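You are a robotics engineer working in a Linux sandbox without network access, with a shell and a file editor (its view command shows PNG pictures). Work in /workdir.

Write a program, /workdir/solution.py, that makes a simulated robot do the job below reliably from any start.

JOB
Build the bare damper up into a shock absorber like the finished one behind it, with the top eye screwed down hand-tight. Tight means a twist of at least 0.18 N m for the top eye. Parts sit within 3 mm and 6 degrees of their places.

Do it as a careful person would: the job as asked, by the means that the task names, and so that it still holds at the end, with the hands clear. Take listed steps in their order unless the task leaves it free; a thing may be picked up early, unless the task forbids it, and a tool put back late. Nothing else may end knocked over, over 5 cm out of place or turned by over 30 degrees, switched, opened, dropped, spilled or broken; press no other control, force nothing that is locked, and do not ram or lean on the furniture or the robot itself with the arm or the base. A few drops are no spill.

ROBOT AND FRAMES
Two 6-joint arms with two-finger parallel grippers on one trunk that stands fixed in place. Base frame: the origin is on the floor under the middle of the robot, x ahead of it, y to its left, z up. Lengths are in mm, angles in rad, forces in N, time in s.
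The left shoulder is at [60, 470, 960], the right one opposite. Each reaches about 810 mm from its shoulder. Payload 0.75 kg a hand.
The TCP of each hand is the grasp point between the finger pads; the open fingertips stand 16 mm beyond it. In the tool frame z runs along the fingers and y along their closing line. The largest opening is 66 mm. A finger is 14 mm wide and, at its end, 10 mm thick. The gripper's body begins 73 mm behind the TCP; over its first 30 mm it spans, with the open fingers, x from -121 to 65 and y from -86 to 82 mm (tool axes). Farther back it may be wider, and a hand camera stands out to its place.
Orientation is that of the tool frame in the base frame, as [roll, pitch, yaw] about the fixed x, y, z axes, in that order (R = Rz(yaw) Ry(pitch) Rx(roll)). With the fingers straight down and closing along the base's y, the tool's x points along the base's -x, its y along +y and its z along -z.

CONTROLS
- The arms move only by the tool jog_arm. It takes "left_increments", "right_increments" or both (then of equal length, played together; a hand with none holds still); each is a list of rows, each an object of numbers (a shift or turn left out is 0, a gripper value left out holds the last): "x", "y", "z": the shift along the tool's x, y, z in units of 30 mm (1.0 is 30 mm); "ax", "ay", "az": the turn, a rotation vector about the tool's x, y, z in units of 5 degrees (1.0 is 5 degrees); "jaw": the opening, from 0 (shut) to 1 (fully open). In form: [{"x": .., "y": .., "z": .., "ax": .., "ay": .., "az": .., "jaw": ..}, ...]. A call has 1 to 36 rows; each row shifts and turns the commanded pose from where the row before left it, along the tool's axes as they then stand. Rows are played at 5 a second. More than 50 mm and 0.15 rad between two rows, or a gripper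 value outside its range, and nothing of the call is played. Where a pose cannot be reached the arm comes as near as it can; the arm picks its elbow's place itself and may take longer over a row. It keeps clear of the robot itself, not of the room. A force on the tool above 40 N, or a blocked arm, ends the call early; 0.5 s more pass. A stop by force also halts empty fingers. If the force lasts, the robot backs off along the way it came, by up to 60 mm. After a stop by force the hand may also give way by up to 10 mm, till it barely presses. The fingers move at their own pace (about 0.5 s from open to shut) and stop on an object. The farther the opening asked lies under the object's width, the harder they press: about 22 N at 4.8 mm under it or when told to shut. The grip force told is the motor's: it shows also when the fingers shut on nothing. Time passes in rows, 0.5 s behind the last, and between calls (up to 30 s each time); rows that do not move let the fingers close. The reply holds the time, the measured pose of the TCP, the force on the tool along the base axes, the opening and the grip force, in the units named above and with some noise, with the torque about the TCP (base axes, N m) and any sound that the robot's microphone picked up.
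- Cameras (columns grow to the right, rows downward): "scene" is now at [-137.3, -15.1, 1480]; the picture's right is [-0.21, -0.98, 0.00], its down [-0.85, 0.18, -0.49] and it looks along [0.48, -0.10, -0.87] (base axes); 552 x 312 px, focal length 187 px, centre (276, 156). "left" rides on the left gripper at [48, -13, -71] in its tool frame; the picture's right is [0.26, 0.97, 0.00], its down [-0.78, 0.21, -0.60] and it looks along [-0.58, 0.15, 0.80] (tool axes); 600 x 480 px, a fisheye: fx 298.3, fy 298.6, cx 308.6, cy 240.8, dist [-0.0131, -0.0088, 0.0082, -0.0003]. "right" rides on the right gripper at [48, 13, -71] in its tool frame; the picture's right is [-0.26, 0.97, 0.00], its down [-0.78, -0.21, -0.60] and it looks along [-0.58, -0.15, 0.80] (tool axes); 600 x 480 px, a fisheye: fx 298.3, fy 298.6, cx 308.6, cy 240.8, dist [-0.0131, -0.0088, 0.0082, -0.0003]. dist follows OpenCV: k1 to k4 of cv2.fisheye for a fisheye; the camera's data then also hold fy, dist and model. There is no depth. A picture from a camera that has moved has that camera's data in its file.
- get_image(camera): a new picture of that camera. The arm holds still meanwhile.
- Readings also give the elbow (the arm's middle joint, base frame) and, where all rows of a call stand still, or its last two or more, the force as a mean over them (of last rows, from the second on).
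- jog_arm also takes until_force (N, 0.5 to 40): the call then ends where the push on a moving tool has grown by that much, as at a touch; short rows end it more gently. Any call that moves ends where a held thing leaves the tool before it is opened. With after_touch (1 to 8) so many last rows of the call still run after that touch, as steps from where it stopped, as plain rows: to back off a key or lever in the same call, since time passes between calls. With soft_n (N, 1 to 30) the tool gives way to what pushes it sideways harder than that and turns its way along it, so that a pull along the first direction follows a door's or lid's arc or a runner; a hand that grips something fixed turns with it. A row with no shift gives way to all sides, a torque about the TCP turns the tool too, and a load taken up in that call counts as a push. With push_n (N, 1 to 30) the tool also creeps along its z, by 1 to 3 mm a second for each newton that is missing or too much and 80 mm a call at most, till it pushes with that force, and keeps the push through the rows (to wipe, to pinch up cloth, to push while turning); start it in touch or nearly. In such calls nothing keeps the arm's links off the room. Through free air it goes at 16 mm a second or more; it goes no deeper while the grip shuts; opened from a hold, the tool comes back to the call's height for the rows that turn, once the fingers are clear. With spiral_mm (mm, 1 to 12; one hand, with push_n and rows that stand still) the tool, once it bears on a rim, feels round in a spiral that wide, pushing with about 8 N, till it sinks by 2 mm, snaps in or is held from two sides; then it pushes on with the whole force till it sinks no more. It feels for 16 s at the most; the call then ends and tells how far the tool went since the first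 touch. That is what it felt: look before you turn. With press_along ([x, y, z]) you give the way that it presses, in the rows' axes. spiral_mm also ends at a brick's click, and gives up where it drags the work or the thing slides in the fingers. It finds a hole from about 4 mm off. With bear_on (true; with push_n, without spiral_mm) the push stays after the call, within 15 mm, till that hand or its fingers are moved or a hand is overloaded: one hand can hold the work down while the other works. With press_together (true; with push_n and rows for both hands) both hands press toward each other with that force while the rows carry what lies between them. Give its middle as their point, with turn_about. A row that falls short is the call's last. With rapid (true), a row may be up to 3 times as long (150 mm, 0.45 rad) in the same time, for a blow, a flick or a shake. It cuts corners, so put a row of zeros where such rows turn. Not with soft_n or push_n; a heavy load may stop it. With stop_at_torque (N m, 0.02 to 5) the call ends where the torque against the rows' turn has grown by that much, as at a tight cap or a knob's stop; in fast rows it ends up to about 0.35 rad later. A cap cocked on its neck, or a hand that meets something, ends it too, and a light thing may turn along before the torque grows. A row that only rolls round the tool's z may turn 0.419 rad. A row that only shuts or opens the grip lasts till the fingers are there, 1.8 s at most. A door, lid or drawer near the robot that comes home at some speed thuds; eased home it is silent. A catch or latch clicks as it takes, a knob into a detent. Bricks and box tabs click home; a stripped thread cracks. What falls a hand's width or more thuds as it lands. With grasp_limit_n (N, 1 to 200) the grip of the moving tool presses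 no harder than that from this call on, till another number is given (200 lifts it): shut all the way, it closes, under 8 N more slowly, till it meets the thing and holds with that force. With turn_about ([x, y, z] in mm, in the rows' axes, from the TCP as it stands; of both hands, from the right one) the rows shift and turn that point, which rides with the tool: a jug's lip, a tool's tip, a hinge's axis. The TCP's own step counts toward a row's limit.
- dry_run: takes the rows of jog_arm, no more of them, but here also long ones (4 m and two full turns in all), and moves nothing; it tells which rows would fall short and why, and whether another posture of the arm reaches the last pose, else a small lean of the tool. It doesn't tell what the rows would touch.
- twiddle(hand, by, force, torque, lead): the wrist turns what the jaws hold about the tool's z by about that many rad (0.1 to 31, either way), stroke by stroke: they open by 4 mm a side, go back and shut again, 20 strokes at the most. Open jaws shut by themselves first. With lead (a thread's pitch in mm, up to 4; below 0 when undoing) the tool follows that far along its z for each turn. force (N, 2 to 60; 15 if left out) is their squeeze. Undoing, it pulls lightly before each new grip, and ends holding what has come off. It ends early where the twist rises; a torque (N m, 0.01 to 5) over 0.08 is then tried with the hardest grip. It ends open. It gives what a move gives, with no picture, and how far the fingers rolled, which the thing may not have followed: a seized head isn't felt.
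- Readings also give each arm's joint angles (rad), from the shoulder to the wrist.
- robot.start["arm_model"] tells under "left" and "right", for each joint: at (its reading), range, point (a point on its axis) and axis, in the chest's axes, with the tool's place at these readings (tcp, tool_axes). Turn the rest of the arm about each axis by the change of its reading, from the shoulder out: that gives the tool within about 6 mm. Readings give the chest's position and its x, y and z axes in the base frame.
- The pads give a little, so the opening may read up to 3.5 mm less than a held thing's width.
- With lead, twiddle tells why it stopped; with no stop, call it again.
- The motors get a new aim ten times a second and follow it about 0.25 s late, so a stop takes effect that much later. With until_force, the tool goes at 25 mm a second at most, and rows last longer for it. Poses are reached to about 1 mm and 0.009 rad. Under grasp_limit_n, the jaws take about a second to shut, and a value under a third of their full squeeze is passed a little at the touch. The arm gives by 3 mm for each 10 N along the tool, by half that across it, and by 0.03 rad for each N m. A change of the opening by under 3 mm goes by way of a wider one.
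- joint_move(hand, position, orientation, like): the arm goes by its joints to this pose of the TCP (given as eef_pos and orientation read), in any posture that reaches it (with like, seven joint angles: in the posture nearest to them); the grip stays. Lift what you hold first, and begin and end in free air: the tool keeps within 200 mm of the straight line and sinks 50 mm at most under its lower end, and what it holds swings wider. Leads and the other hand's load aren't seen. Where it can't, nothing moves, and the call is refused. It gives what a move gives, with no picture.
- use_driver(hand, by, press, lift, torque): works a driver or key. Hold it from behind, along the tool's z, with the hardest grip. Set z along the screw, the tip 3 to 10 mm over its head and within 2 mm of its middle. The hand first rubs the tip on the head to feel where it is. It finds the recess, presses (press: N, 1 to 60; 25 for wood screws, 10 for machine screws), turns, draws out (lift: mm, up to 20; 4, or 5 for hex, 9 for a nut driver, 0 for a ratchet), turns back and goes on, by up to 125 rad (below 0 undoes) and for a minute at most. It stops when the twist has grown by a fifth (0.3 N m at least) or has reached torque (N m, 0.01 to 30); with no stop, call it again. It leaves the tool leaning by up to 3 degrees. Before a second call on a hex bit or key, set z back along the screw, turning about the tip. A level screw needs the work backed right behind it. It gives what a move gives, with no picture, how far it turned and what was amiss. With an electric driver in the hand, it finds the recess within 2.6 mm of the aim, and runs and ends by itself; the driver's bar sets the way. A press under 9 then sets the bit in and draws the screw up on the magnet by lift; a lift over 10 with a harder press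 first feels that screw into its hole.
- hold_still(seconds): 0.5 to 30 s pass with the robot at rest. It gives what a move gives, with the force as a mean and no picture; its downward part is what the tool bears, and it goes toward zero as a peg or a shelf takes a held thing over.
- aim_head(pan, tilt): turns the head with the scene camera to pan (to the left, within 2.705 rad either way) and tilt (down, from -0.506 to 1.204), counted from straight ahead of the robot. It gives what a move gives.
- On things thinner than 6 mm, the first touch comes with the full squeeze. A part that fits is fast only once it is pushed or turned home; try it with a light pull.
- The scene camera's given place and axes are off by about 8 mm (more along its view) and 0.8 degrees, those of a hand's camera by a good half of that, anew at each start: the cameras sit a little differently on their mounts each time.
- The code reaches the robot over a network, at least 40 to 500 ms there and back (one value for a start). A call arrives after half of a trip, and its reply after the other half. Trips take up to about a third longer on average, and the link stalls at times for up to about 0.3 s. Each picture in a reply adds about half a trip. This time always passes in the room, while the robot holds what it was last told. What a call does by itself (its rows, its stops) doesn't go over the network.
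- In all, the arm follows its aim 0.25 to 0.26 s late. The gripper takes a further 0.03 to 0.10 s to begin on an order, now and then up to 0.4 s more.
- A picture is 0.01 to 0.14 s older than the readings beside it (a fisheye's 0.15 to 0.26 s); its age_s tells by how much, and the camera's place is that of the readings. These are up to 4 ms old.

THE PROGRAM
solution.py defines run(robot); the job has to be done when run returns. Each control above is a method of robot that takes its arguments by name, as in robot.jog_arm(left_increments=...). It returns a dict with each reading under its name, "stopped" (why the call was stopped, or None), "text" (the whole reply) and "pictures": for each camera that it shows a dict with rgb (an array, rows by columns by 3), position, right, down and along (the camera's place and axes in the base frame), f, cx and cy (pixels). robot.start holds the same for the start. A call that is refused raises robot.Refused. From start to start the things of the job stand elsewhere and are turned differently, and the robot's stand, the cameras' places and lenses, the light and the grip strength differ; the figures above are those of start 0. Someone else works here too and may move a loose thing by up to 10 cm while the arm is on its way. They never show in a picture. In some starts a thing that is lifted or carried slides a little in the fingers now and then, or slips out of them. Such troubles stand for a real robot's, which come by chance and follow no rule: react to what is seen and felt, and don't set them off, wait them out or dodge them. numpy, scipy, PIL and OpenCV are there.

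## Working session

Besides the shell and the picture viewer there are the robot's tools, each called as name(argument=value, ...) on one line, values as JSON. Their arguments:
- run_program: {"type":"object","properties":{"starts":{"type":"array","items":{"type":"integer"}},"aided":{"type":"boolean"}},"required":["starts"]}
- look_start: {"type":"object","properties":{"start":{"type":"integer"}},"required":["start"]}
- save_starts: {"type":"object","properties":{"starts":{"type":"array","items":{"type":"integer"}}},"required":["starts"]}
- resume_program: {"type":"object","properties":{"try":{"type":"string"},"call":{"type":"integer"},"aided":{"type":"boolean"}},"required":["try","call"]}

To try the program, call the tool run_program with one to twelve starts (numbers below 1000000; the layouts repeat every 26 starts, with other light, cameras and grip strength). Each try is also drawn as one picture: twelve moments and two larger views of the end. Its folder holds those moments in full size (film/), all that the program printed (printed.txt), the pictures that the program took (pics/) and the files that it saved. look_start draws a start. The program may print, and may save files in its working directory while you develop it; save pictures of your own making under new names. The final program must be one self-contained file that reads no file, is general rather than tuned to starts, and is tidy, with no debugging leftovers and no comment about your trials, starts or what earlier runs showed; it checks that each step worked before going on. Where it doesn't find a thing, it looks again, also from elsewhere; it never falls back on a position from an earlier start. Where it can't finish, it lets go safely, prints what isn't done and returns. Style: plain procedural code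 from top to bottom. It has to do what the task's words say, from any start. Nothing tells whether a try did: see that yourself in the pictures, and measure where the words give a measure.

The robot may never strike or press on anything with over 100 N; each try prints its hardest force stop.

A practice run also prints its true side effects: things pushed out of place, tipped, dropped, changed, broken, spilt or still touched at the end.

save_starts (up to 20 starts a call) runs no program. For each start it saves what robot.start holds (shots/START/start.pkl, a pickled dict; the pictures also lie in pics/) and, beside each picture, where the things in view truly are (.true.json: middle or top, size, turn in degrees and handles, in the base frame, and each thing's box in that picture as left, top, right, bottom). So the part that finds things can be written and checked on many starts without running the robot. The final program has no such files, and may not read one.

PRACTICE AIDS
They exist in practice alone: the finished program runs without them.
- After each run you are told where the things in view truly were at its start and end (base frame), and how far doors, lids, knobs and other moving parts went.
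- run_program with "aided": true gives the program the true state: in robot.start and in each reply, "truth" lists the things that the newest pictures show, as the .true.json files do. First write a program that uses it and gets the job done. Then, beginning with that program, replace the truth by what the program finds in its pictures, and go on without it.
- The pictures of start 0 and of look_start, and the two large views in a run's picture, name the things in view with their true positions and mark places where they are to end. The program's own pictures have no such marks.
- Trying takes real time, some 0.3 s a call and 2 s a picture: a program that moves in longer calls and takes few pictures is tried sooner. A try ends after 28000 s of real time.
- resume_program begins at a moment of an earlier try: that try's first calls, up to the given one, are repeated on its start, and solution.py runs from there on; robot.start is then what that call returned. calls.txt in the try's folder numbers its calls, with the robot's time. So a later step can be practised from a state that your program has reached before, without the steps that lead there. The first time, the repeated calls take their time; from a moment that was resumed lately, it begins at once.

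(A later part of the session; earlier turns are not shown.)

run_program(starts=[102,103,104,105,106,107,108,109])

```text
start 102: the program ran to its end; ended at 528 s after 179 calls; force stops 0; side effects: none; picture: runs/029_start102/film.png
truly, at the start (base frame, mm): spring collar middle [481.0, -101.0, 739.0], turned -158.0 degrees; yellow bump stop middle [293.0, -144.0, 741.0], turned 113.0 degrees; red shock spring middle [306.0, -208.0, 787.0], turned -86.0 degrees; black spring cap middle [371.0, -320.0, 739.0], turned 88.0 degrees; top eye middle [358.0, 29.0, 754.0], turned -116.0 degrees; silver gear shaft middle [420.0, -465.0, 777.0], turned 90.0 degrees
truly, at the end (base frame, mm): spring collar middle [380.0, -100.0, 783.0], turned -110.0 degrees; yellow bump stop middle [380.0, -100.0, 856.0], turned -149.0 degrees; red shock spring middle [380.0, -101.0, 839.0], turned -67.0 degrees; black spring cap middle [380.0, -100.0, 900.0], turned 112.0 degrees; top eye middle [380.0, -100.0, 933.0], turned -159.0 degrees; silver gear shaft middle [420.0, -465.0, 777.0], turned 90.0 degrees; brown gear shaft middle [420.0, -529.0, 777.0], turned 90.0 degrees; small red-sealed bearing middle [335.0, -465.0, 742.0], turned 90.0 degrees; large red-sealed bearing middle [335.0, -529.0, 744.0], turned 90.0 degrees; shaft block middle [375.0, -497.0, 742.0], turned -90.0 degrees; medium brown gear middle [545.0, -485.0, 740.0], turned -120.0 degrees; small silver gear middle [545.0, -570.0, 740.0], turned 70.0 degrees
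The top eye stands a twist of 0.43 N m.
The shock absorber is built and its top eye is tight.

start 103: the program ran to its end; ended at 560 s after 188 calls; force stops 0; side effects: none; picture: runs/029_start103/film.png
truly, at the start (base frame, mm): spring collar middle [349.0, -223.0, 739.0], turned 43.0 degrees; yellow bump stop middle [471.0, -155.0, 741.0], turned 156.0 degrees; red shock spring middle [563.0, -11.0, 787.0], turned -92.0 degrees; black spring cap middle [481.0, -259.0, 739.0], turned 104.0 degrees; top eye middle [391.0, 45.0, 754.0], turned -22.0 degrees; silver gear shaft middle [420.0, -465.0, 777.0], turned 90.0 degrees; small red-sealed bearing middle [335.0, -465.0, 742.0], turned 90.0 degrees; brown gear shaft middle [420.0, -529.0, 777.0], turned 90.0 degrees; shaft block middle [375.0, -497.0, 742.0], turned -90.0 degrees; large red-sealed bearing middle [335.0, -529.0, 744.0], turned 90.0 degrees; medium brown gear middle [545.0, -485.0, 740.0], turned -120.0 degrees
truly, at the end (base frame, mm): spring collar middle [380.0, -100.0, 783.0], turned 12.0 degrees; yellow bump stop middle [380.0, -100.0, 856.0], turned -166.0 degrees; red shock spring middle [381.0, -99.0, 839.0], turned -17.0 degrees; black spring cap middle [380.0, -100.0, 900.0], turned -5.0 degrees; top eye middle [380.0, -100.0, 933.0], turned -75.0 degrees; silver gear shaft middle [420.0, -465.0, 777.0], turned 90.0 degrees; brown gear shaft middle [420.0, -529.0, 777.0], turned 90.0 degrees; small red-sealed bearing middle [335.0, -465.0, 742.0], turned 90.0 degrees; large red-sealed bearing middle [335.0, -529.0, 744.0], turned 90.0 degrees; shaft block middle [375.0, -497.0, 742.0], turned -90.0 degrees; medium brown gear middle [545.0,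 -485.0, 740.0], turned -120.0 degrees; small silver gear middle [545.0, -570.0, 740.0], turned 70.0 degrees
The top eye stands a twist of 0.43 N m.
The shock absorber is built and its top eye is tight.

start 104: the program ran to its end; ended at 549 s after 199 calls; force stops 0; side effects: none; picture: runs/029_start104/film.png
truly, at the start (base frame, mm): spring collar middle [508.0, -10.0, 739.0], turned -177.0 degrees; yellow bump stop middle [397.0, -9.0, 741.0], turned 54.0 degrees; red shock spring middle [327.0, 158.0, 787.0], turned -143.0 degrees; black spring cap middle [264.0, 64.0, 739.0], turned -39.0 degrees; top eye middle [473.0, 217.0, 754.0], turned -169.0 degrees
truly, at the end (base frame, mm): spring collar middle [375.0, 92.0, 783.0], turned -142.0 degrees; yellow bump stop middle [375.0, 92.0, 856.0], turned 57.0 degrees; red shock spring middle [374.0, 93.0, 839.0], turned -83.0 degrees; black spring cap middle [374.0, 92.0, 900.0], turned -52.0 degrees; top eye middle [375.0, 92.0, 933.0], turned 104.0 degrees
The top eye stands a twist of 0.49 N m.
The shock absorber is built and its top eye is tight.

start 105: the program ran to its end; ended at 531 s after 180 calls; force stops 0; side effects: none; picture: runs/029_start105/film.png
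truly, at the start (base frame, mm): spring collar middle [306.0, 112.0, 739.0], turned 62.0 degrees; yellow bump stop middle [525.0, -43.0, 741.0], turned 157.0 degrees; red shock spring middle [531.0, 98.0, 787.0], turned 46.0 degrees; black spring cap middle [402.0, -145.0, 739.0], turned -100.0 degrees; top eye middle [309.0, -126.0, 754.0], turned -118.0 degrees; silver gear shaft middle [420.0, -415.0, 777.0], turned 90.0 degrees; small red-sealed bearing middle [335.0, -415.0, 742.0], turned 90.0 degrees
truly, at the end (base frame, mm): spring collar middle [380.0, -50.0, 783.0], turned 27.0 degrees; yellow bump stop middle [380.0, -49.0, 856.0], turned 163.0 degrees; red shock spring middle [381.0, -51.0, 839.0], turned 35.0 degrees; black spring cap middle [380.0, -50.0, 900.0], turned 48.0 degrees; top eye middle [380.0, -50.0, 933.0], turned -91.0 degrees; silver gear shaft middle [420.0, -415.0, 777.0], turned 90.0 degrees; brown gear shaft middle [420.0, -479.0, 777.0], turned 90.0 degrees; small red-sealed bearing middle [335.0, -415.0, 742.0], turned 90.0 degrees; large red-sealed bearing middle [335.0, -479.0, 744.0], turned 90.0 degrees; shaft block middle [375.0, -447.0, 742.0], turned -90.0 degrees; medium brown gear middle [545.0, -435.0, 740.0], turned -120.0 degrees; small silver gear middle [545.0, -520.0, 740.0], turned 70.0 degrees
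The top eye stands a twist of 0.44 N m.
The shock absorber is built and its top eye is tight.

start 106: the program ran to its end; ended at 559 s after 192 calls; force stops 0; side effects: none; picture: runs/029_start106/film.png
truly, at the start (base frame, mm): spring collar middle [258.0, 138.0, 739.0], turned 12.0 degrees; yellow bump stop middle [433.0, 4.0, 741.0], turned -76.0 degrees; red shock spring middle [304.0, 241.0, 787.0], turned -1.0 degrees; black spring cap middle [369.0, -73.0, 739.0], turned -111.0 degrees; top eye middle [351.0, 165.0, 754.0], turned -53.0 degrees; silver gear shaft middle [370.0, -315.0, 777.0], turned 90.0 degrees; small red-sealed bearing middle [285.0, -315.0, 742.0], turned 90.0 degrees; brown gear shaft middle [370.0, -379.0, 777.0], turned 90.0 degrees; shaft block middle [325.0, -347.0, 742.0], turned -90.0 degrees
truly, at the end (base frame, mm): spring collar middle [330.0, 50.0, 783.0], turned 108.0 degrees; yellow bump stop middle [330.0, 50.0, 856.0], turned -72.0 degrees; red shock spring middle [329.0, 49.0, 839.0], turned -14.0 degrees; black spring cap middle [330.0, 50.0, 900.0], turned -135.0 degrees; top eye middle [330.0, 50.0, 933.0], turned -86.0 degrees; brown gear shaft middle [370.0, -379.0, 777.0], turned 90.0 degrees; silver gear shaft middle [370.0, -315.0, 777.0], turned 90.0 degrees; large red-sealed bearing middle [285.0, -379.0, 744.0], turned 90.0 degrees; shaft block middle [325.0, -347.0, 742.0], turned -90.0 degrees; small red-sealed bearing middle [285.0, -315.0, 742.0], turned 90.0 degrees; small silver gear middle [495.0, -420.0, 740.0], turned 70.0 degrees; large brown gear middle [495.0, -510.0, 740.0], turned -52.0 degrees; medium brown gear middle [495.0, -335.0, 740.0], turned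 -120.0 degrees; long gear tray middle [495.0, -555.0, 735.0], turned -90.0 degrees; large silver gear middle [495.0, -595.0, 740.0], turned -137.0 degrees
The top eye stands a twist of 0.48 N m.
The shock absorber is built and its top eye is tight.

start 107: the program ran to its end; ended at 541 s after 181 calls; force stops 0; side effects: none; picture: runs/029_start107/film.png
truly, at the start (base frame, mm): spring collar middle [477.0, -39.0, 739.0], turned 61.0 degrees; yellow bump stop middle [478.0, -204.0, 741.0], turned 121.0 degrees; red shock spring middle [433.0, -123.0, 787.0], turned -105.0 degrees; black spring cap middle [249.0, -245.0, 739.0], turned 164.0 degrees; top eye middle [345.0, 47.0, 754.0], turned -55.0 degrees
truly, at the end (base frame, mm): spring collar middle [330.0, -150.0, 783.0], turned 78.0 degrees; yellow bump stop middle [330.0, -150.0, 856.0], turned -91.0 degrees; red shock spring middle [330.0, -150.0, 839.0], turned -100.0 degrees; black spring cap middle [330.0, -150.0, 900.0], turned 24.0 degrees; top eye middle [330.0, -150.0, 933.0], turned -71.0 degrees; silver gear shaft middle [370.0, -515.0, 777.0], turned 90.0 degrees; brown gear shaft middle [370.0, -579.0, 777.0], turned 90.0 degrees; small red-sealed bearing middle [285.0, -515.0, 742.0], turned 90.0 degrees; shaft block middle [325.0, -547.0, 742.0], turned -90.0 degrees; large red-sealed bearing middle [285.0, -579.0, 744.0], turned 90.0 degrees; medium brown gear middle [495.0, -535.0, 740.0], turned -120.0 degrees; small silver gear middle [495.0, -620.0, 740.0], turned 70.0 degrees
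The top eye stands a twist of 0.47 N m.
The shock absorber is built and its top eye is tight.

start 108: the program ran to its end; ended at 520 s after 181 calls; force stops 0; side effects: none; picture: runs/029_start108/film.png
truly, at the start (base frame, mm): spring collar middle [329.0, -221.0, 739.0], turned 90.0 degrees; yellow bump stop middle [443.0, -299.0, 741.0], turned -118.0 degrees; red shock spring middle [401.0, -220.0, 787.0], turned -159.0 degrees; black spring cap middle [491.0, -160.0, 739.0], turned 4.0 degrees; top eye middle [299.0, 32.0, 754.0], turned 118.0 degrees; silver gear shaft middle [420.0, -465.0, 777.0], turned 90.0 degrees; small red-sealed bearing middle [335.0, -465.0, 742.0], turned 90.0 degrees; brown gear shaft middle [420.0, -529.0, 777.0], turned 90.0 degrees
truly, at the end (base frame, mm): spring collar middle [380.0, -99.0, 783.0], turned 100.0 degrees; yellow bump stop middle [380.0, -100.0, 856.0], turned -68.0 degrees; red shock spring middle [380.0, -99.0, 839.0], turned -140.0 degrees; black spring cap middle [380.0, -100.0, 900.0], turned 40.0 degrees; top eye middle [380.0, -100.0, 933.0], turned 16.0 degrees; silver gear shaft middle [420.0, -465.0, 777.0], turned 90.0 degrees; brown gear shaft middle [420.0, -529.0, 777.0], turned 90.0 degrees; small red-sealed bearing middle [335.0, -465.0, 742.0], turned 90.0 degrees; large red-sealed bearing middle [335.0, -529.0, 744.0], turned 90.0 degrees; shaft block middle [375.0, -497.0, 742.0], turned -90.0 degrees; medium brown gear middle [545.0, -485.0, 740.0], turned -120.0 degrees; small silver gear middle [545.0, -570.0, 740.0], turned 70.0 degrees
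The top eye stands a twist of 0.50 N m.
The shock absorber is built and its top eye is tight.

start 109: the program ran to its end; ended at 1136 s after 368 calls; force stops 0; side effects: none; picture: runs/029_start109/film.png
truly, at the start (base frame, mm): spring collar middle [374.0, 224.0, 739.0], turned 176.0 degrees; yellow bump stop middle [454.0, 75.0, 741.0], turned 125.0 degrees; red shock spring middle [422.0, -107.0, 787.0], turned -147.0 degrees; black spring cap middle [290.0, -42.0, 739.0], turned -32.0 degrees; top eye middle [490.0, 189.0, 754.0], turned -83.0 degrees; silver gear shaft middle [370.0, -315.0, 777.0], turned 90.0 degrees; small red-sealed bearing middle [285.0, -315.0, 742.0], turned 90.0 degrees; brown gear shaft middle [370.0, -379.0, 777.0], turned 90.0 degrees; shaft block middle [325.0, -347.0, 742.0], turned -90.0 degrees; large red-sealed bearing middle [285.0, -379.0, 744.0], turned 90.0 degrees
truly, at the end (base frame, mm): spring collar middle [330.0, 50.0, 783.0], turned 142.0 degrees; red shock spring middle [330.0, 51.0, 839.0], turned -129.0 degrees; black spring cap middle [330.0, 50.0, 906.0], turned 125.0 degrees; top eye middle [520.0, 162.0, 744.0], turned -56.0 degrees; brown gear shaft middle [370.0, -379.0, 777.0], turned 90.0 degrees; silver gear shaft middle [370.0, -315.0, 777.0], turned 90.0 degrees; large red-sealed bearing middle [285.0, -379.0, 744.0], turned 90.0 degrees; shaft block middle [325.0, -347.0, 742.0], turned -90.0 degrees; small silver gear middle [495.0, -420.0, 740.0], turned 70.0 degrees; small red-sealed bearing middle [285.0, -315.0, 742.0], turned 90.0 degrees; large brown gear middle [495.0, -510.0, 740.0], turned -52.0 degrees; medium brown gear middle [495.0, -335.0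, 740.0], turned -120.0 degrees; long gear tray middle [495.0, -555.0, 735.0], turned -90.0 degrees; large silver gear middle [495.0, -595.0, 740.0], turned -137.0 degrees
Looking again, as the cap has left the fingers.
Stopped, as the top eye does not go onto the damper. Not done: fit the top eye, screw the top eye down.
```

View /workdir/runs/029_start109/film.png

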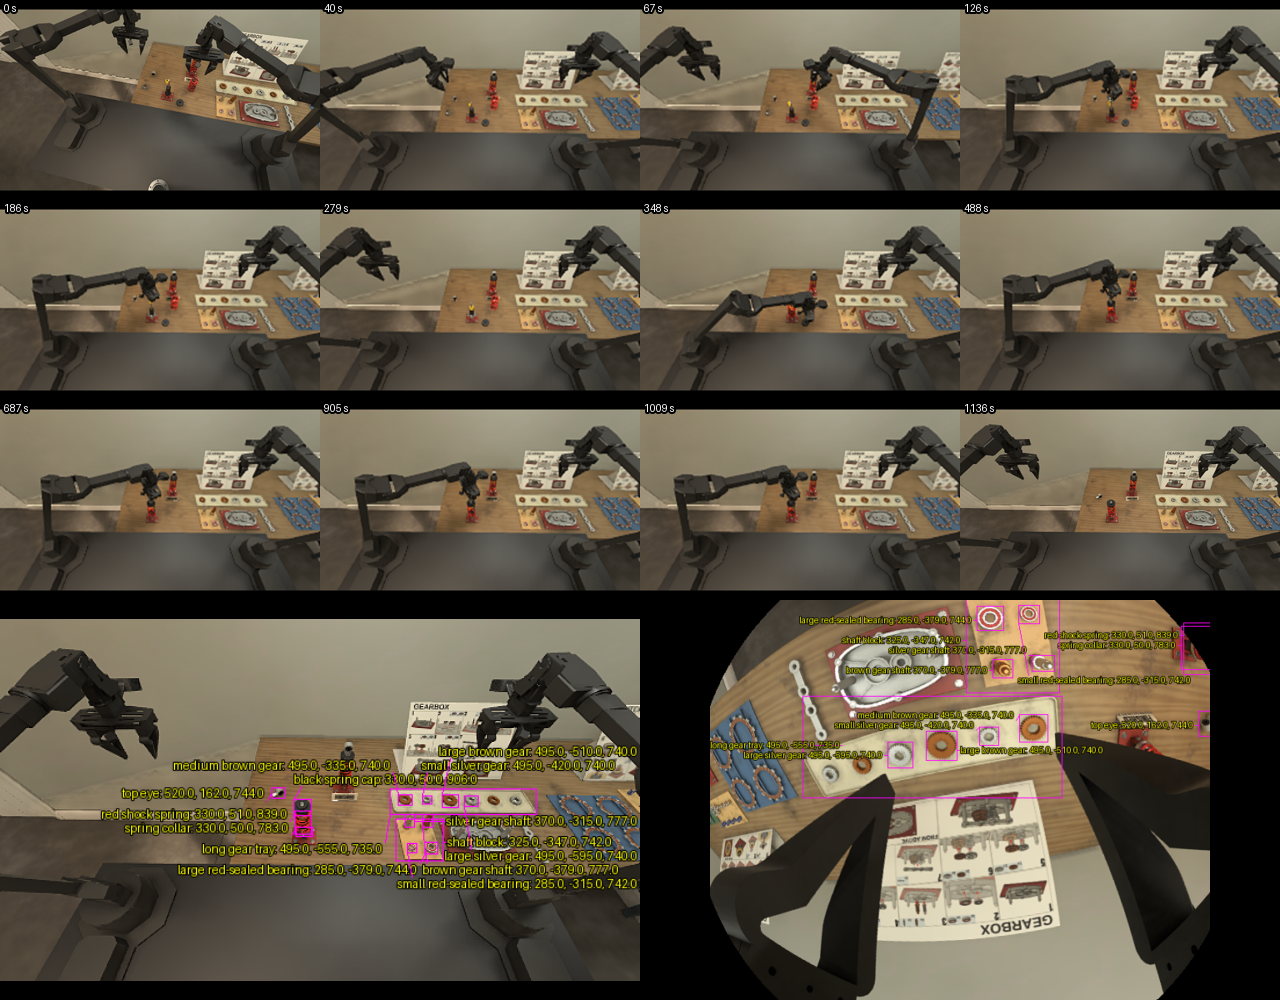

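```bash
cd /workdir; ls runs/029_start109 runs/029_start109/pics | head -150; cut -c1-170 runs/029_start109/calls.txt | sed -n 90,170p
```

```text
runs/029_start109:
calls.txt
film
film.png
pics
printed.txt
solution.py

runs/029_start109/pics:
000_left.json
000_left.png
000_right.json
000_right.png
000_scene.json
000_scene.png
009_scene.json
009_scene.png
012_left.json
012_left.png
015_left.json
015_left.png
018_left.json
018_left.png
021_left.json
021_left.png
026_right.json
026_right.png
029_right.json
029_right.png
032_right.json
032_right.png
035_right.json
035_right.png
039_left.json
039_left.png
042_left.json
042_left.png
049_left.json
049_left.png
051_left.json
051_left.png
057_left.json
057_left.png
062_left.json
062_left.png
065_left.json
065_left.png
067_left.json
067_left.png
073_left.json
073_left.png
078_left.json
078_left.png
086_left.json
086_left.png
089_left.json
089_left.png
092_left.json
092_left.png
097_left.json
097_left.png
103_left.json
103_left.png
108_left.json
108_left.png
112_right.json
112_right.png
114_right.json
114_right.png
120_right.json
120_right.png
132_right.json
132_right.png
136_left.json
136_left.png
138_left.json
138_left.png
146_right.json
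146_right.png
148_right.json
148_right.png
150_right.json
150_right.png
157_right.json
157_right.png
168_right.json
168_right.png
170_right.json
170_right.png
175_right.json
175_right.png
180_right.json
180_right.png
185_left.json
185_left.png
187_left.json
187_left.png
192_left.json
192_left.png
199_left.json
199_left.png
202_left.json
202_left.png
204_left.json
204_left.png
207_left.json
207_left.png
212_left.json
212_left.png
214_left.json
214_left.png
220_left.json
220_left.png
226_left.json
226_left.png
228_left.json
228_left.png
230_left.json
230_left.png
239_left.json
239_left.png
241_left.json
241_left.png
243_left.json
243_left.png
246_left.json
246_left.png
252_left.json
252_left.png
254_left.json
254_left.png
259_left.json
259_left.png
265_left.json
265_left.png
267_left.json
267_left.png
270_left.json
270_left.png
275_left.json
275_left.png
278_left.json
278_left.png
283_left.json
283_left.png
292_left.json
292_left.png
294_left.json
294_left.png
296_left.json
90 294.7 s jog_arm
91 300.9 s jog_arm
92 301.1 s get_image
93 304.0 s jog_arm
94 306.8 s jog_arm
95 309.1 s jog_arm
96 312.9 s jog_arm
97 315.7 s jog_arm
98 318.4 s jog_arm
99 320.6 s jog_arm
100 324.6 s jog_arm
101 329.1 s jog_arm
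102 329.3 s get_image
103 339.6 s jog_arm
104 347.5 s jog_arm
105 347.7 s get_image
106 351.1 s jog_arm
107 351.3 s get_image
108 353.6 s jog_arm
109 355.2 s jog_arm
110 356.5 s jog_arm
111 359.6 s jog_arm
112 366.7 s jog_arm
113 371.1 s jog_arm
114 371.3 s get_image
115 379.4 s jog_arm
116 379.7 s get_image
117 383.6 s jog_arm
118 383.9 s get_image
119 386.4 s jog_arm
120 388.2 s jog_arm
121 389.6 s jog_arm
122 397.9 s jog_arm
123 399.4 s jog_arm
124 399.7 s get_image
125 402.5 s jog_arm
126 404.2 s jog_arm
127 406.8 s jog_arm
128 408.8 s jog_arm
129 410.7 s jog_arm
130 412.9 s jog_arm
131 414.6 s jog_arm
132 417.2 s jog_arm
133 425.0 s jog_arm
134 425.3 s get_image
135 428.9 s jog_arm
136 429.1 s get_image
137 432.3 s jog_arm
138 433.9 s jog_arm
139 441.8 s jog_arm
140 442.0 s get_image
141 445.6 s jog_arm
142 447.9 s jog_arm
143 450.7 s jog_arm
144 454.5 s jog_arm
145 454.8 s get_image
146 461.6 s jog_arm
147 468.1 s jog_arm
148 469.1 s joint_move
149 469.3 s get_image
150 472.6 s jog_arm
151 472.8 s get_image
152 475.8 s jog_arm
153 477.9 s jog_arm
154 479.4 s jog_arm
155 485.4 s jog_arm
156 485.6 s get_image
157 487.9 s jog_arm
158 489.5 s jog_arm
159 497.3 s jog_arm
160 505.1 s jog_arm
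161 512.9 s jog_arm
162 513.1 s get_image
163 521.1 s jog_arm
164 521.4 s get_image
165 524.7 s jog_arm
166 525.0 s get_image
167 527.0 s jog_arm
168 532.3 s jog_arm
169 532.6 s get_image
170 535.7 s jog_arm
```

```bash
cd /workdir && python3 - <<'E'
from PIL import Image, ImageDraw
import glob
fs=sorted(glob.glob('runs/029_start109/pics/*_right.png')+glob.glob('runs/029_start109/pics/*_left.png'))
fs=[f for f in fs if 140<int(f.split('/')[-1][:3])<215]
W=Image.new('RGB',(400*4,320*((len(fs)+3)//4)))
for i,f in enumerate(fs):
    im=Image.open(f).rotate(180).resize((400,320)); ImageDraw.Draw(im).text((5,5),f.split('/')[-1],fill='yellow'); W.paste(im,(400*(i%4),320*(i//4)))
W.save('/tmp/m.png')
E
```

```text
(no output)
```

View /tmp/m.png

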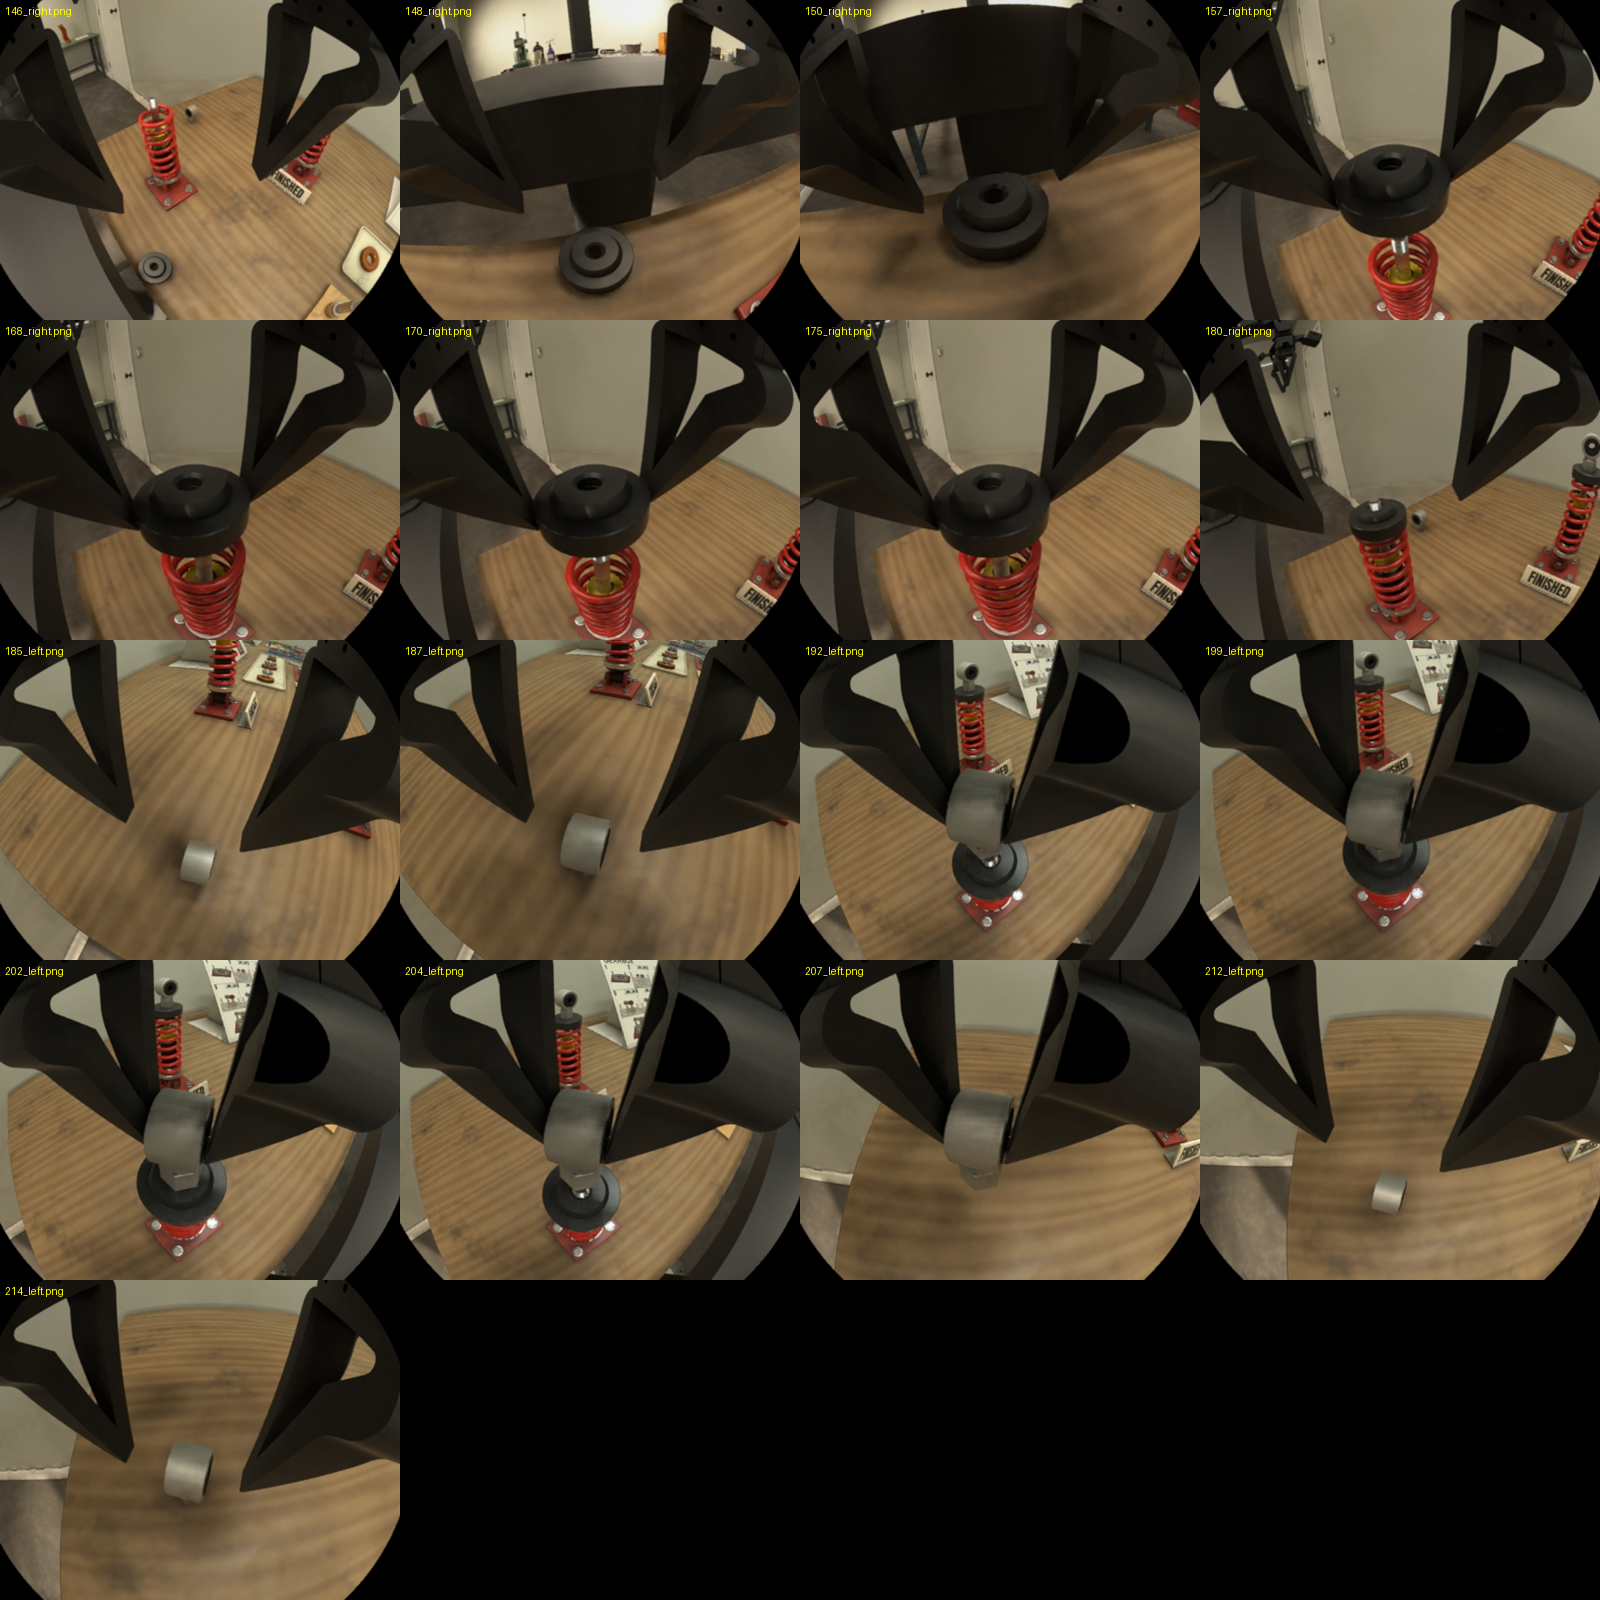

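```bash
cd /workdir && python3 - <<'E'
from PIL import Image, ImageDraw
import glob
fs=sorted(glob.glob('runs/029_start109/pics/*_right.png')+glob.glob('runs/029_start109/pics/*_left.png'))
fs=[f for f in fs if 107<int(f.split('/')[-1][:3])<149]
W=Image.new('RGB',(400*4,320*((len(fs)+3)//4)))
for i,f in enumerate(fs):
    im=Image.open(f).rotate(180).resize((400,320)); ImageDraw.Draw(im).text((5,5),f.split('/')[-1],fill='yellow'); W.paste(im,(400*(i%4),320*(i//4)))
W.save('/tmp/m.png')
E
sed -n 100,116p runs/029_start109/calls.txt; cat runs/029_start109/printed.txt; ls runs/029_start109/film; grep -h "LOST\|left the tool" runs/02[3-8]*/log.txt | cut -c1-260 | head -40
```

```text
100 324.6 s jog_arm
101 329.1 s jog_arm
102 329.3 s get_image
103 339.6 s jog_arm
104 347.5 s jog_arm
105 347.7 s get_image
106 351.1 s jog_arm
107 351.3 s get_image
108 353.6 s jog_arm
109 355.2 s jog_arm
110 356.5 s jog_arm
111 359.6 s jog_arm
112 366.7 s jog_arm
113 371.1 s jog_arm
114 371.3 s get_image
115 379.4 s jog_arm
116 379.7 s get_image
Looking again, as the cap has left the fingers.
Stopped, as the top eye does not go onto the damper. Not done: fit the top eye, screw the top eye down.
00_0s.png
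01_40s.png
02_67s.png
03_126s.png
04_186s.png
05_279s.png
06_348s.png
07_488s.png
08_687s.png
09_905s.png
10_1009s.png
11_1136s.png
217.3   jog left {} stopped in row 9 (left hand): the held thing left the tool; the commanded pose is now the measured one {}
360.0   jog right {} stopped in row 14 (right hand): the held thing left the tool; the commanded pose is now the measured one {}
335.7   jog right {} stopped in row 9 (right hand): the held thing left the tool; the commanded pose is now the measured one {}
339.9   jog left {} stopped in row 11 (left hand): the held thing left the tool; the commanded pose is now the measured one {}
334.0   jog left {} stopped in row 9 (left hand): the held thing left the tool; the commanded pose is now the measured one {}
235.4   jog left {} stopped in row 11 (left hand): the held thing left the tool; the commanded pose is now the measured one {}
365.1   jog left {} stopped in row 11 (left hand): the held thing left the tool; the commanded pose is now the measured one {}
339.6   jog left {} stopped in row 13 (left hand): the held thing left the tool; the commanded pose is now the measured one {}
118.6   jog right {} stopped in row 9 (right hand): the held thing left the tool; the commanded pose is now the measured one {}
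365.9   jog right {} stopped in row 10 (right hand): the held thing left the tool; the commanded pose is now the measured one {}
393.8   jog right {} stopped in row 9 (right hand): the held thing left the tool; the commanded pose is now the measured one {}
302.6   jog right {} stopped in row 11 (right hand): the held thing left the tool; the commanded pose is now the measured one {}
110.7   jog left {} stopped in row 10 (left hand): the held thing left the tool; the commanded pose is now the measured one {}
131.5   jog left {} stopped in row 9 (left hand): the held thing left the tool; the commanded pose is now the measured one {}
382.4   jog left {} stopped in row 9 (left hand): the held thing left the tool; the commanded pose is now the measured one {}
```

View /tmp/m.png

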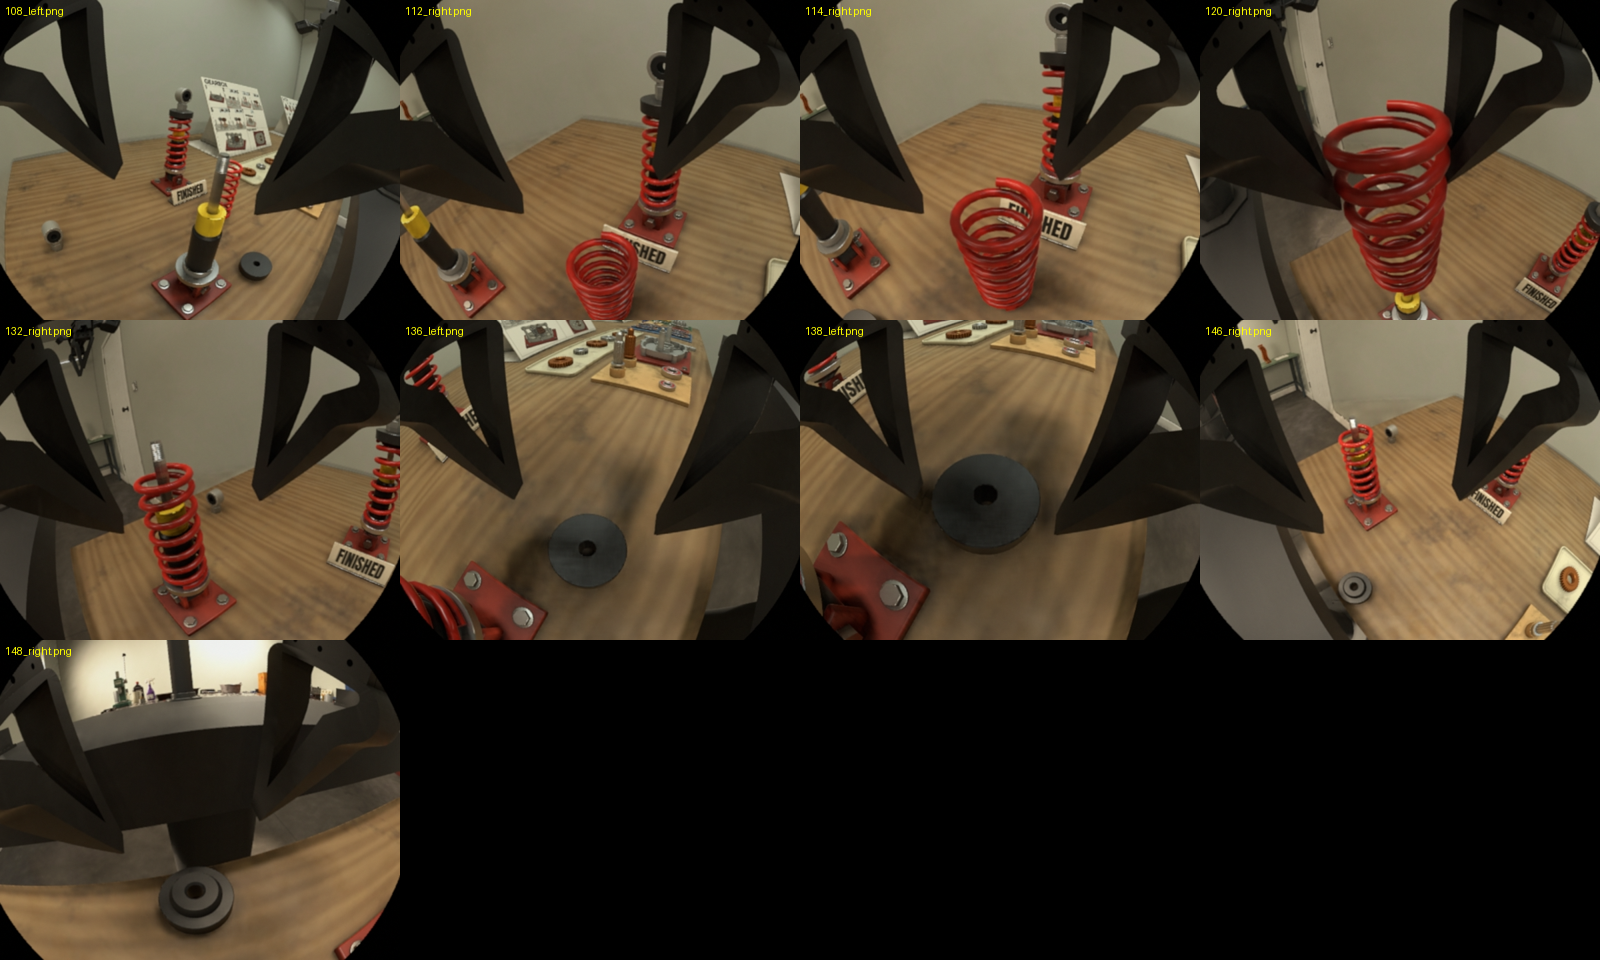

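```bash
cd /workdir/src && cp -r /workdir/src /workdir/dev/src_029 && cp ../solution.py ../dev/solution_029.py && cat mk.sh b.sh p_top.py p_sh.py p_lib.py; cat ../dev/load.py; cat ../dev/t17.py; cat ../dev/t18.py; nproc
```

```text
#!/bin/bash
# mk.sh last.py : build the practice version of solution.py
cd /workdir/src; cat a_geom.py z_dbg.py b_see.py c_find.py d_move.py e_start.py "$@" > ../solution.py
#!/bin/bash
cd /workdir/src; ./mk.sh f_work.py g_screw.py p_lib.py h_run.py; python3 -c "import ast;ast.parse(open('/workdir/solution.py').read())"
def topple(name, inward):
    frame = now.loose[name]; rest = lying(name, 0); plans = []
    for hand in SIDE:
        for axes in [leaning(l, 0) for l in (.55, .65, .8)] + [leaning(-l, np.pi) for l in (.55, .65, .8)]:
            grip = inverse(pose(FALLEN[name][0] * Z - axes @ FINGER_END, axes)) @ rest
            ups = [frame @ pose(axes=turn(h * Z)) for h in ((0, np.pi) if name == "top eye" else np.arange(20) * np.pi / 10)]
            c, tool = least_awkward(hand, [u @ inverse(grip) for u in ups], 45, grip_gap(name), pillars(name))
            if c < np.inf: c += setting_pose(hand, name, grip, rest, all_round(frame[:3, 3]))[0]
            plans.append((c, hand, tool, grip))
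    c, hand, tool, grip = min(plans, key=lambda p: p[0]); note("=== topple", name, c, hand)
    if c == np.inf or not pick(hand, name, tool): return False
    r = inverse(pose(FALLEN[name][0] * Z - (rest @ inverse(grip))[:3, :3] @ FINGER_END, (rest @ inverse(grip))[:3, :3]))
    fix = twist_of(inverse(now.held.pose) @ grip)[3:]
    rest2 = lying(name, -fix[2]) if name != "top eye" else rest @ pose(axes=turn(round(fix[2] / np.pi) * np.pi * Z))
    put_down(rest2, all_round(frame[:3, 3])); now.rest[name] = rest
    if inward is not None:
        forget(name); find_again(name)
        f = now.loose[name]; rest = now.rest[name]; plans = []
        if not lies(rest): return True
        for hand in SIDE:
            for h in (0, np.pi):
                axes = leaning(0, bearing(f[:, 0]) + h); tool = pose(f[:3, 3] + FALLEN[name][0] * Z - axes @ FINGER_END, axes)
                goal = [pose(f[:3, 3], turn((bearing(shoulder(hand) - f[:3, 3]) + inward) * Z))]
                plans.append((awkwardness(hand, tool, 45, grip_gap(name), pillars(name)) + setting_pose(hand, name, inverse(tool) @ f @ rest, rest, goal)[0], hand, tool, goal))
        c, hand, tool, goal = min(plans, key=lambda p: p[0]); note("=== turn", name, c, hand)
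        if c < np.inf and pick(hand, name, tool): put_down(rest, goal)
    return True


def run(robot):
    begin(robot)
    rng = np.random.default_rng(int(abs(robot.start["left_eef_pos"][0]) * 10))
    try:
        survey()
        for name in ("top eye", "spring", "bump stop"):
            checkpoint(name)
            try:
                if name not in now.loose: find_again(name)
                if not topple(name, rng.uniform(-1, 1) if name == "top eye" or rng.random() < .3 else None): print(name, "not toppled"); continue
                if name in now.loose: forget(name)
                note("=== recover", name)
                take(name); look_at_held(now.held.hand); put_back(); print(name, "recovered", now.reading["clock"])
            except Lost as e:
                print(e)
            except Unfinished as e:
                print(name, "FAILED", e)
    finally:
        dump()
    for hand in SIDE: park(hand)
def run(robot):
    begin(robot)
    try:
        survey()
        for name in ("spring", "collar", "bump stop"):
            checkpoint(name)
            for other in PARTS:
                if other not in now.loose: find_again(other)
            t = time.process_time()
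            print(name, shift_aside(name), now.reading["clock"], time.process_time() - t)
        for name in ("collar", "bump stop", "spring"):
            checkpoint(name); install(name)
    except Unfinished as e:
        print("FAILED", e)
    finally:
        dump()
    for hand in SIDE: park(hand)
def say(hand, tag):  # DBG
    r = now.reading; t = tool_pose(hand)  # DBG
    note(tag, "tool", t[:3, 3] - now.damper[:3, 3], "lean", np.degrees(t[:2, 2]), "q5 %.2f" % read_joints(hand)[5], "F", r[hand + "_contact_force"], "twist", twist_felt(hand), "w", opening(hand), [(t["centre"], t["yaw"]) for t in r.get("truth", []) if t["name"] == "top eye"])  # DBG
import pickle, re, sys, json, numpy as np, glob, os
SRC='/workdir/src/'
def code(extra=('f_work.py','g_screw.py')):
    g={}
    exec(''.join(open(SRC+f).read() for f in ('a_geom.py','z_dbg.py','b_see.py','c_find.py','d_move.py','e_start.py')+tuple(extra)),g); return g
def views(g,run):
    V=pickle.load(open(f'/workdir/runs/{run}/views.pkl','rb')); cv2=g['cv2']
    for v in V:
        v['soft']=cv2.GaussianBlur(16*np.sqrt(v['rgb'].astype(np.float32)+8),(0,0),0.6)
        v['free']=g['clear_of_fingers'](v,v['mount'],v['opening']) if v.get('hand') else np.ones(v['rgb'].shape[:2],np.float32)
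        v['screens']=[]
    return V
def truth(start):
    out={}
    for f in glob.glob(f'/workdir/shots/{start%26}/**/*.true.json',recursive=True):
        d=json.load(open(f))
        for t in (d if isinstance(d,list) else d.get('things',[])): out[t['name']]=t
    return out
# offline: plans when the part has been moved by up to 10 cm
from load import *
g=code(); now=g['now']; g['note']=lambda *a:None; pose,turn,Z=g['pose'],g['turn'],g['Z']; rng=np.random.default_rng(0)
for run in sys.argv[1:]:
    line=[]
    for name in g['PARTS']:
        f=f'/workdir/runs/{run}/state_{name.split()[-1]}.pkl'
        if not os.path.exists(f): continue
        st=pickle.load(open(f,'rb'))[1]; out=[]
        while len(out)<8:
            vars(now).update(pickle.loads(pickle.dumps(st))); now.rest={k:np.eye(4) for k in now.loose}
            if name not in now.loose: break
            p=now.loose[name][:3,3]+turn(rng.uniform(0,7)*Z)[:,0]*rng.uniform(50,100)
            if g['room_at'](p,name)<g['PARTS'][name].radius+15 or p[0]<215: continue
            now.loose[name]=pose(p,turn(rng.uniform(0,7)*Z)); out.append('%.0f'%g['fitting_plan'](name).cost)
        line.append(name[:6]+' '+' '.join(out))
    print(run,' | '.join(line),flush=True)
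from load import *
g=code(); now=g['now']; g['note']=lambda *a:None; pose,turn,Z=g['pose'],g['turn'],g['Z']; rng=np.random.default_rng(0)
for run in sys.argv[1:]:
    for name in ("collar","bump stop","spring"):
        f=f'/workdir/runs/{run}/state_{name.split()[-1]}.pkl'
        st=pickle.load(open(f,'rb'))[1]; n=0
        while n<12:
            vars(now).update(pickle.loads(pickle.dumps(st))); now.rest={k:np.eye(4) for k in now.loose}
            p=now.loose[name][:3,3]+turn(rng.uniform(0,7)*Z)[:,0]*rng.uniform(50,100)
            if g['room_at'](p,name)<g['PARTS'][name].radius+15 or p[0]<215: continue
            n+=1; now.loose[name]=pose(p,turn(rng.uniform(0,7)*Z))
            if g['fitting_plan'](name).cost<99: continue
            a=min((g['pick_pose'](h,name,now.loose[name],t)[0],h,t) for h in g['SIDE'] for t in (-.7,-.4,0,.2,.4,.55,.7,.8,.87))
            keep=dict(now.loose); now.loose={name:keep[name]}; b=g['fitting_plan'](name).cost
            print(run,name,p.round()[:2],'damper',now.damper[:2,3].round(),'fin',now.finished[0][:2,3].round(),'relay %.1f %s %.2f'%a,'alone %.1f'%b,flush=True)
2
```

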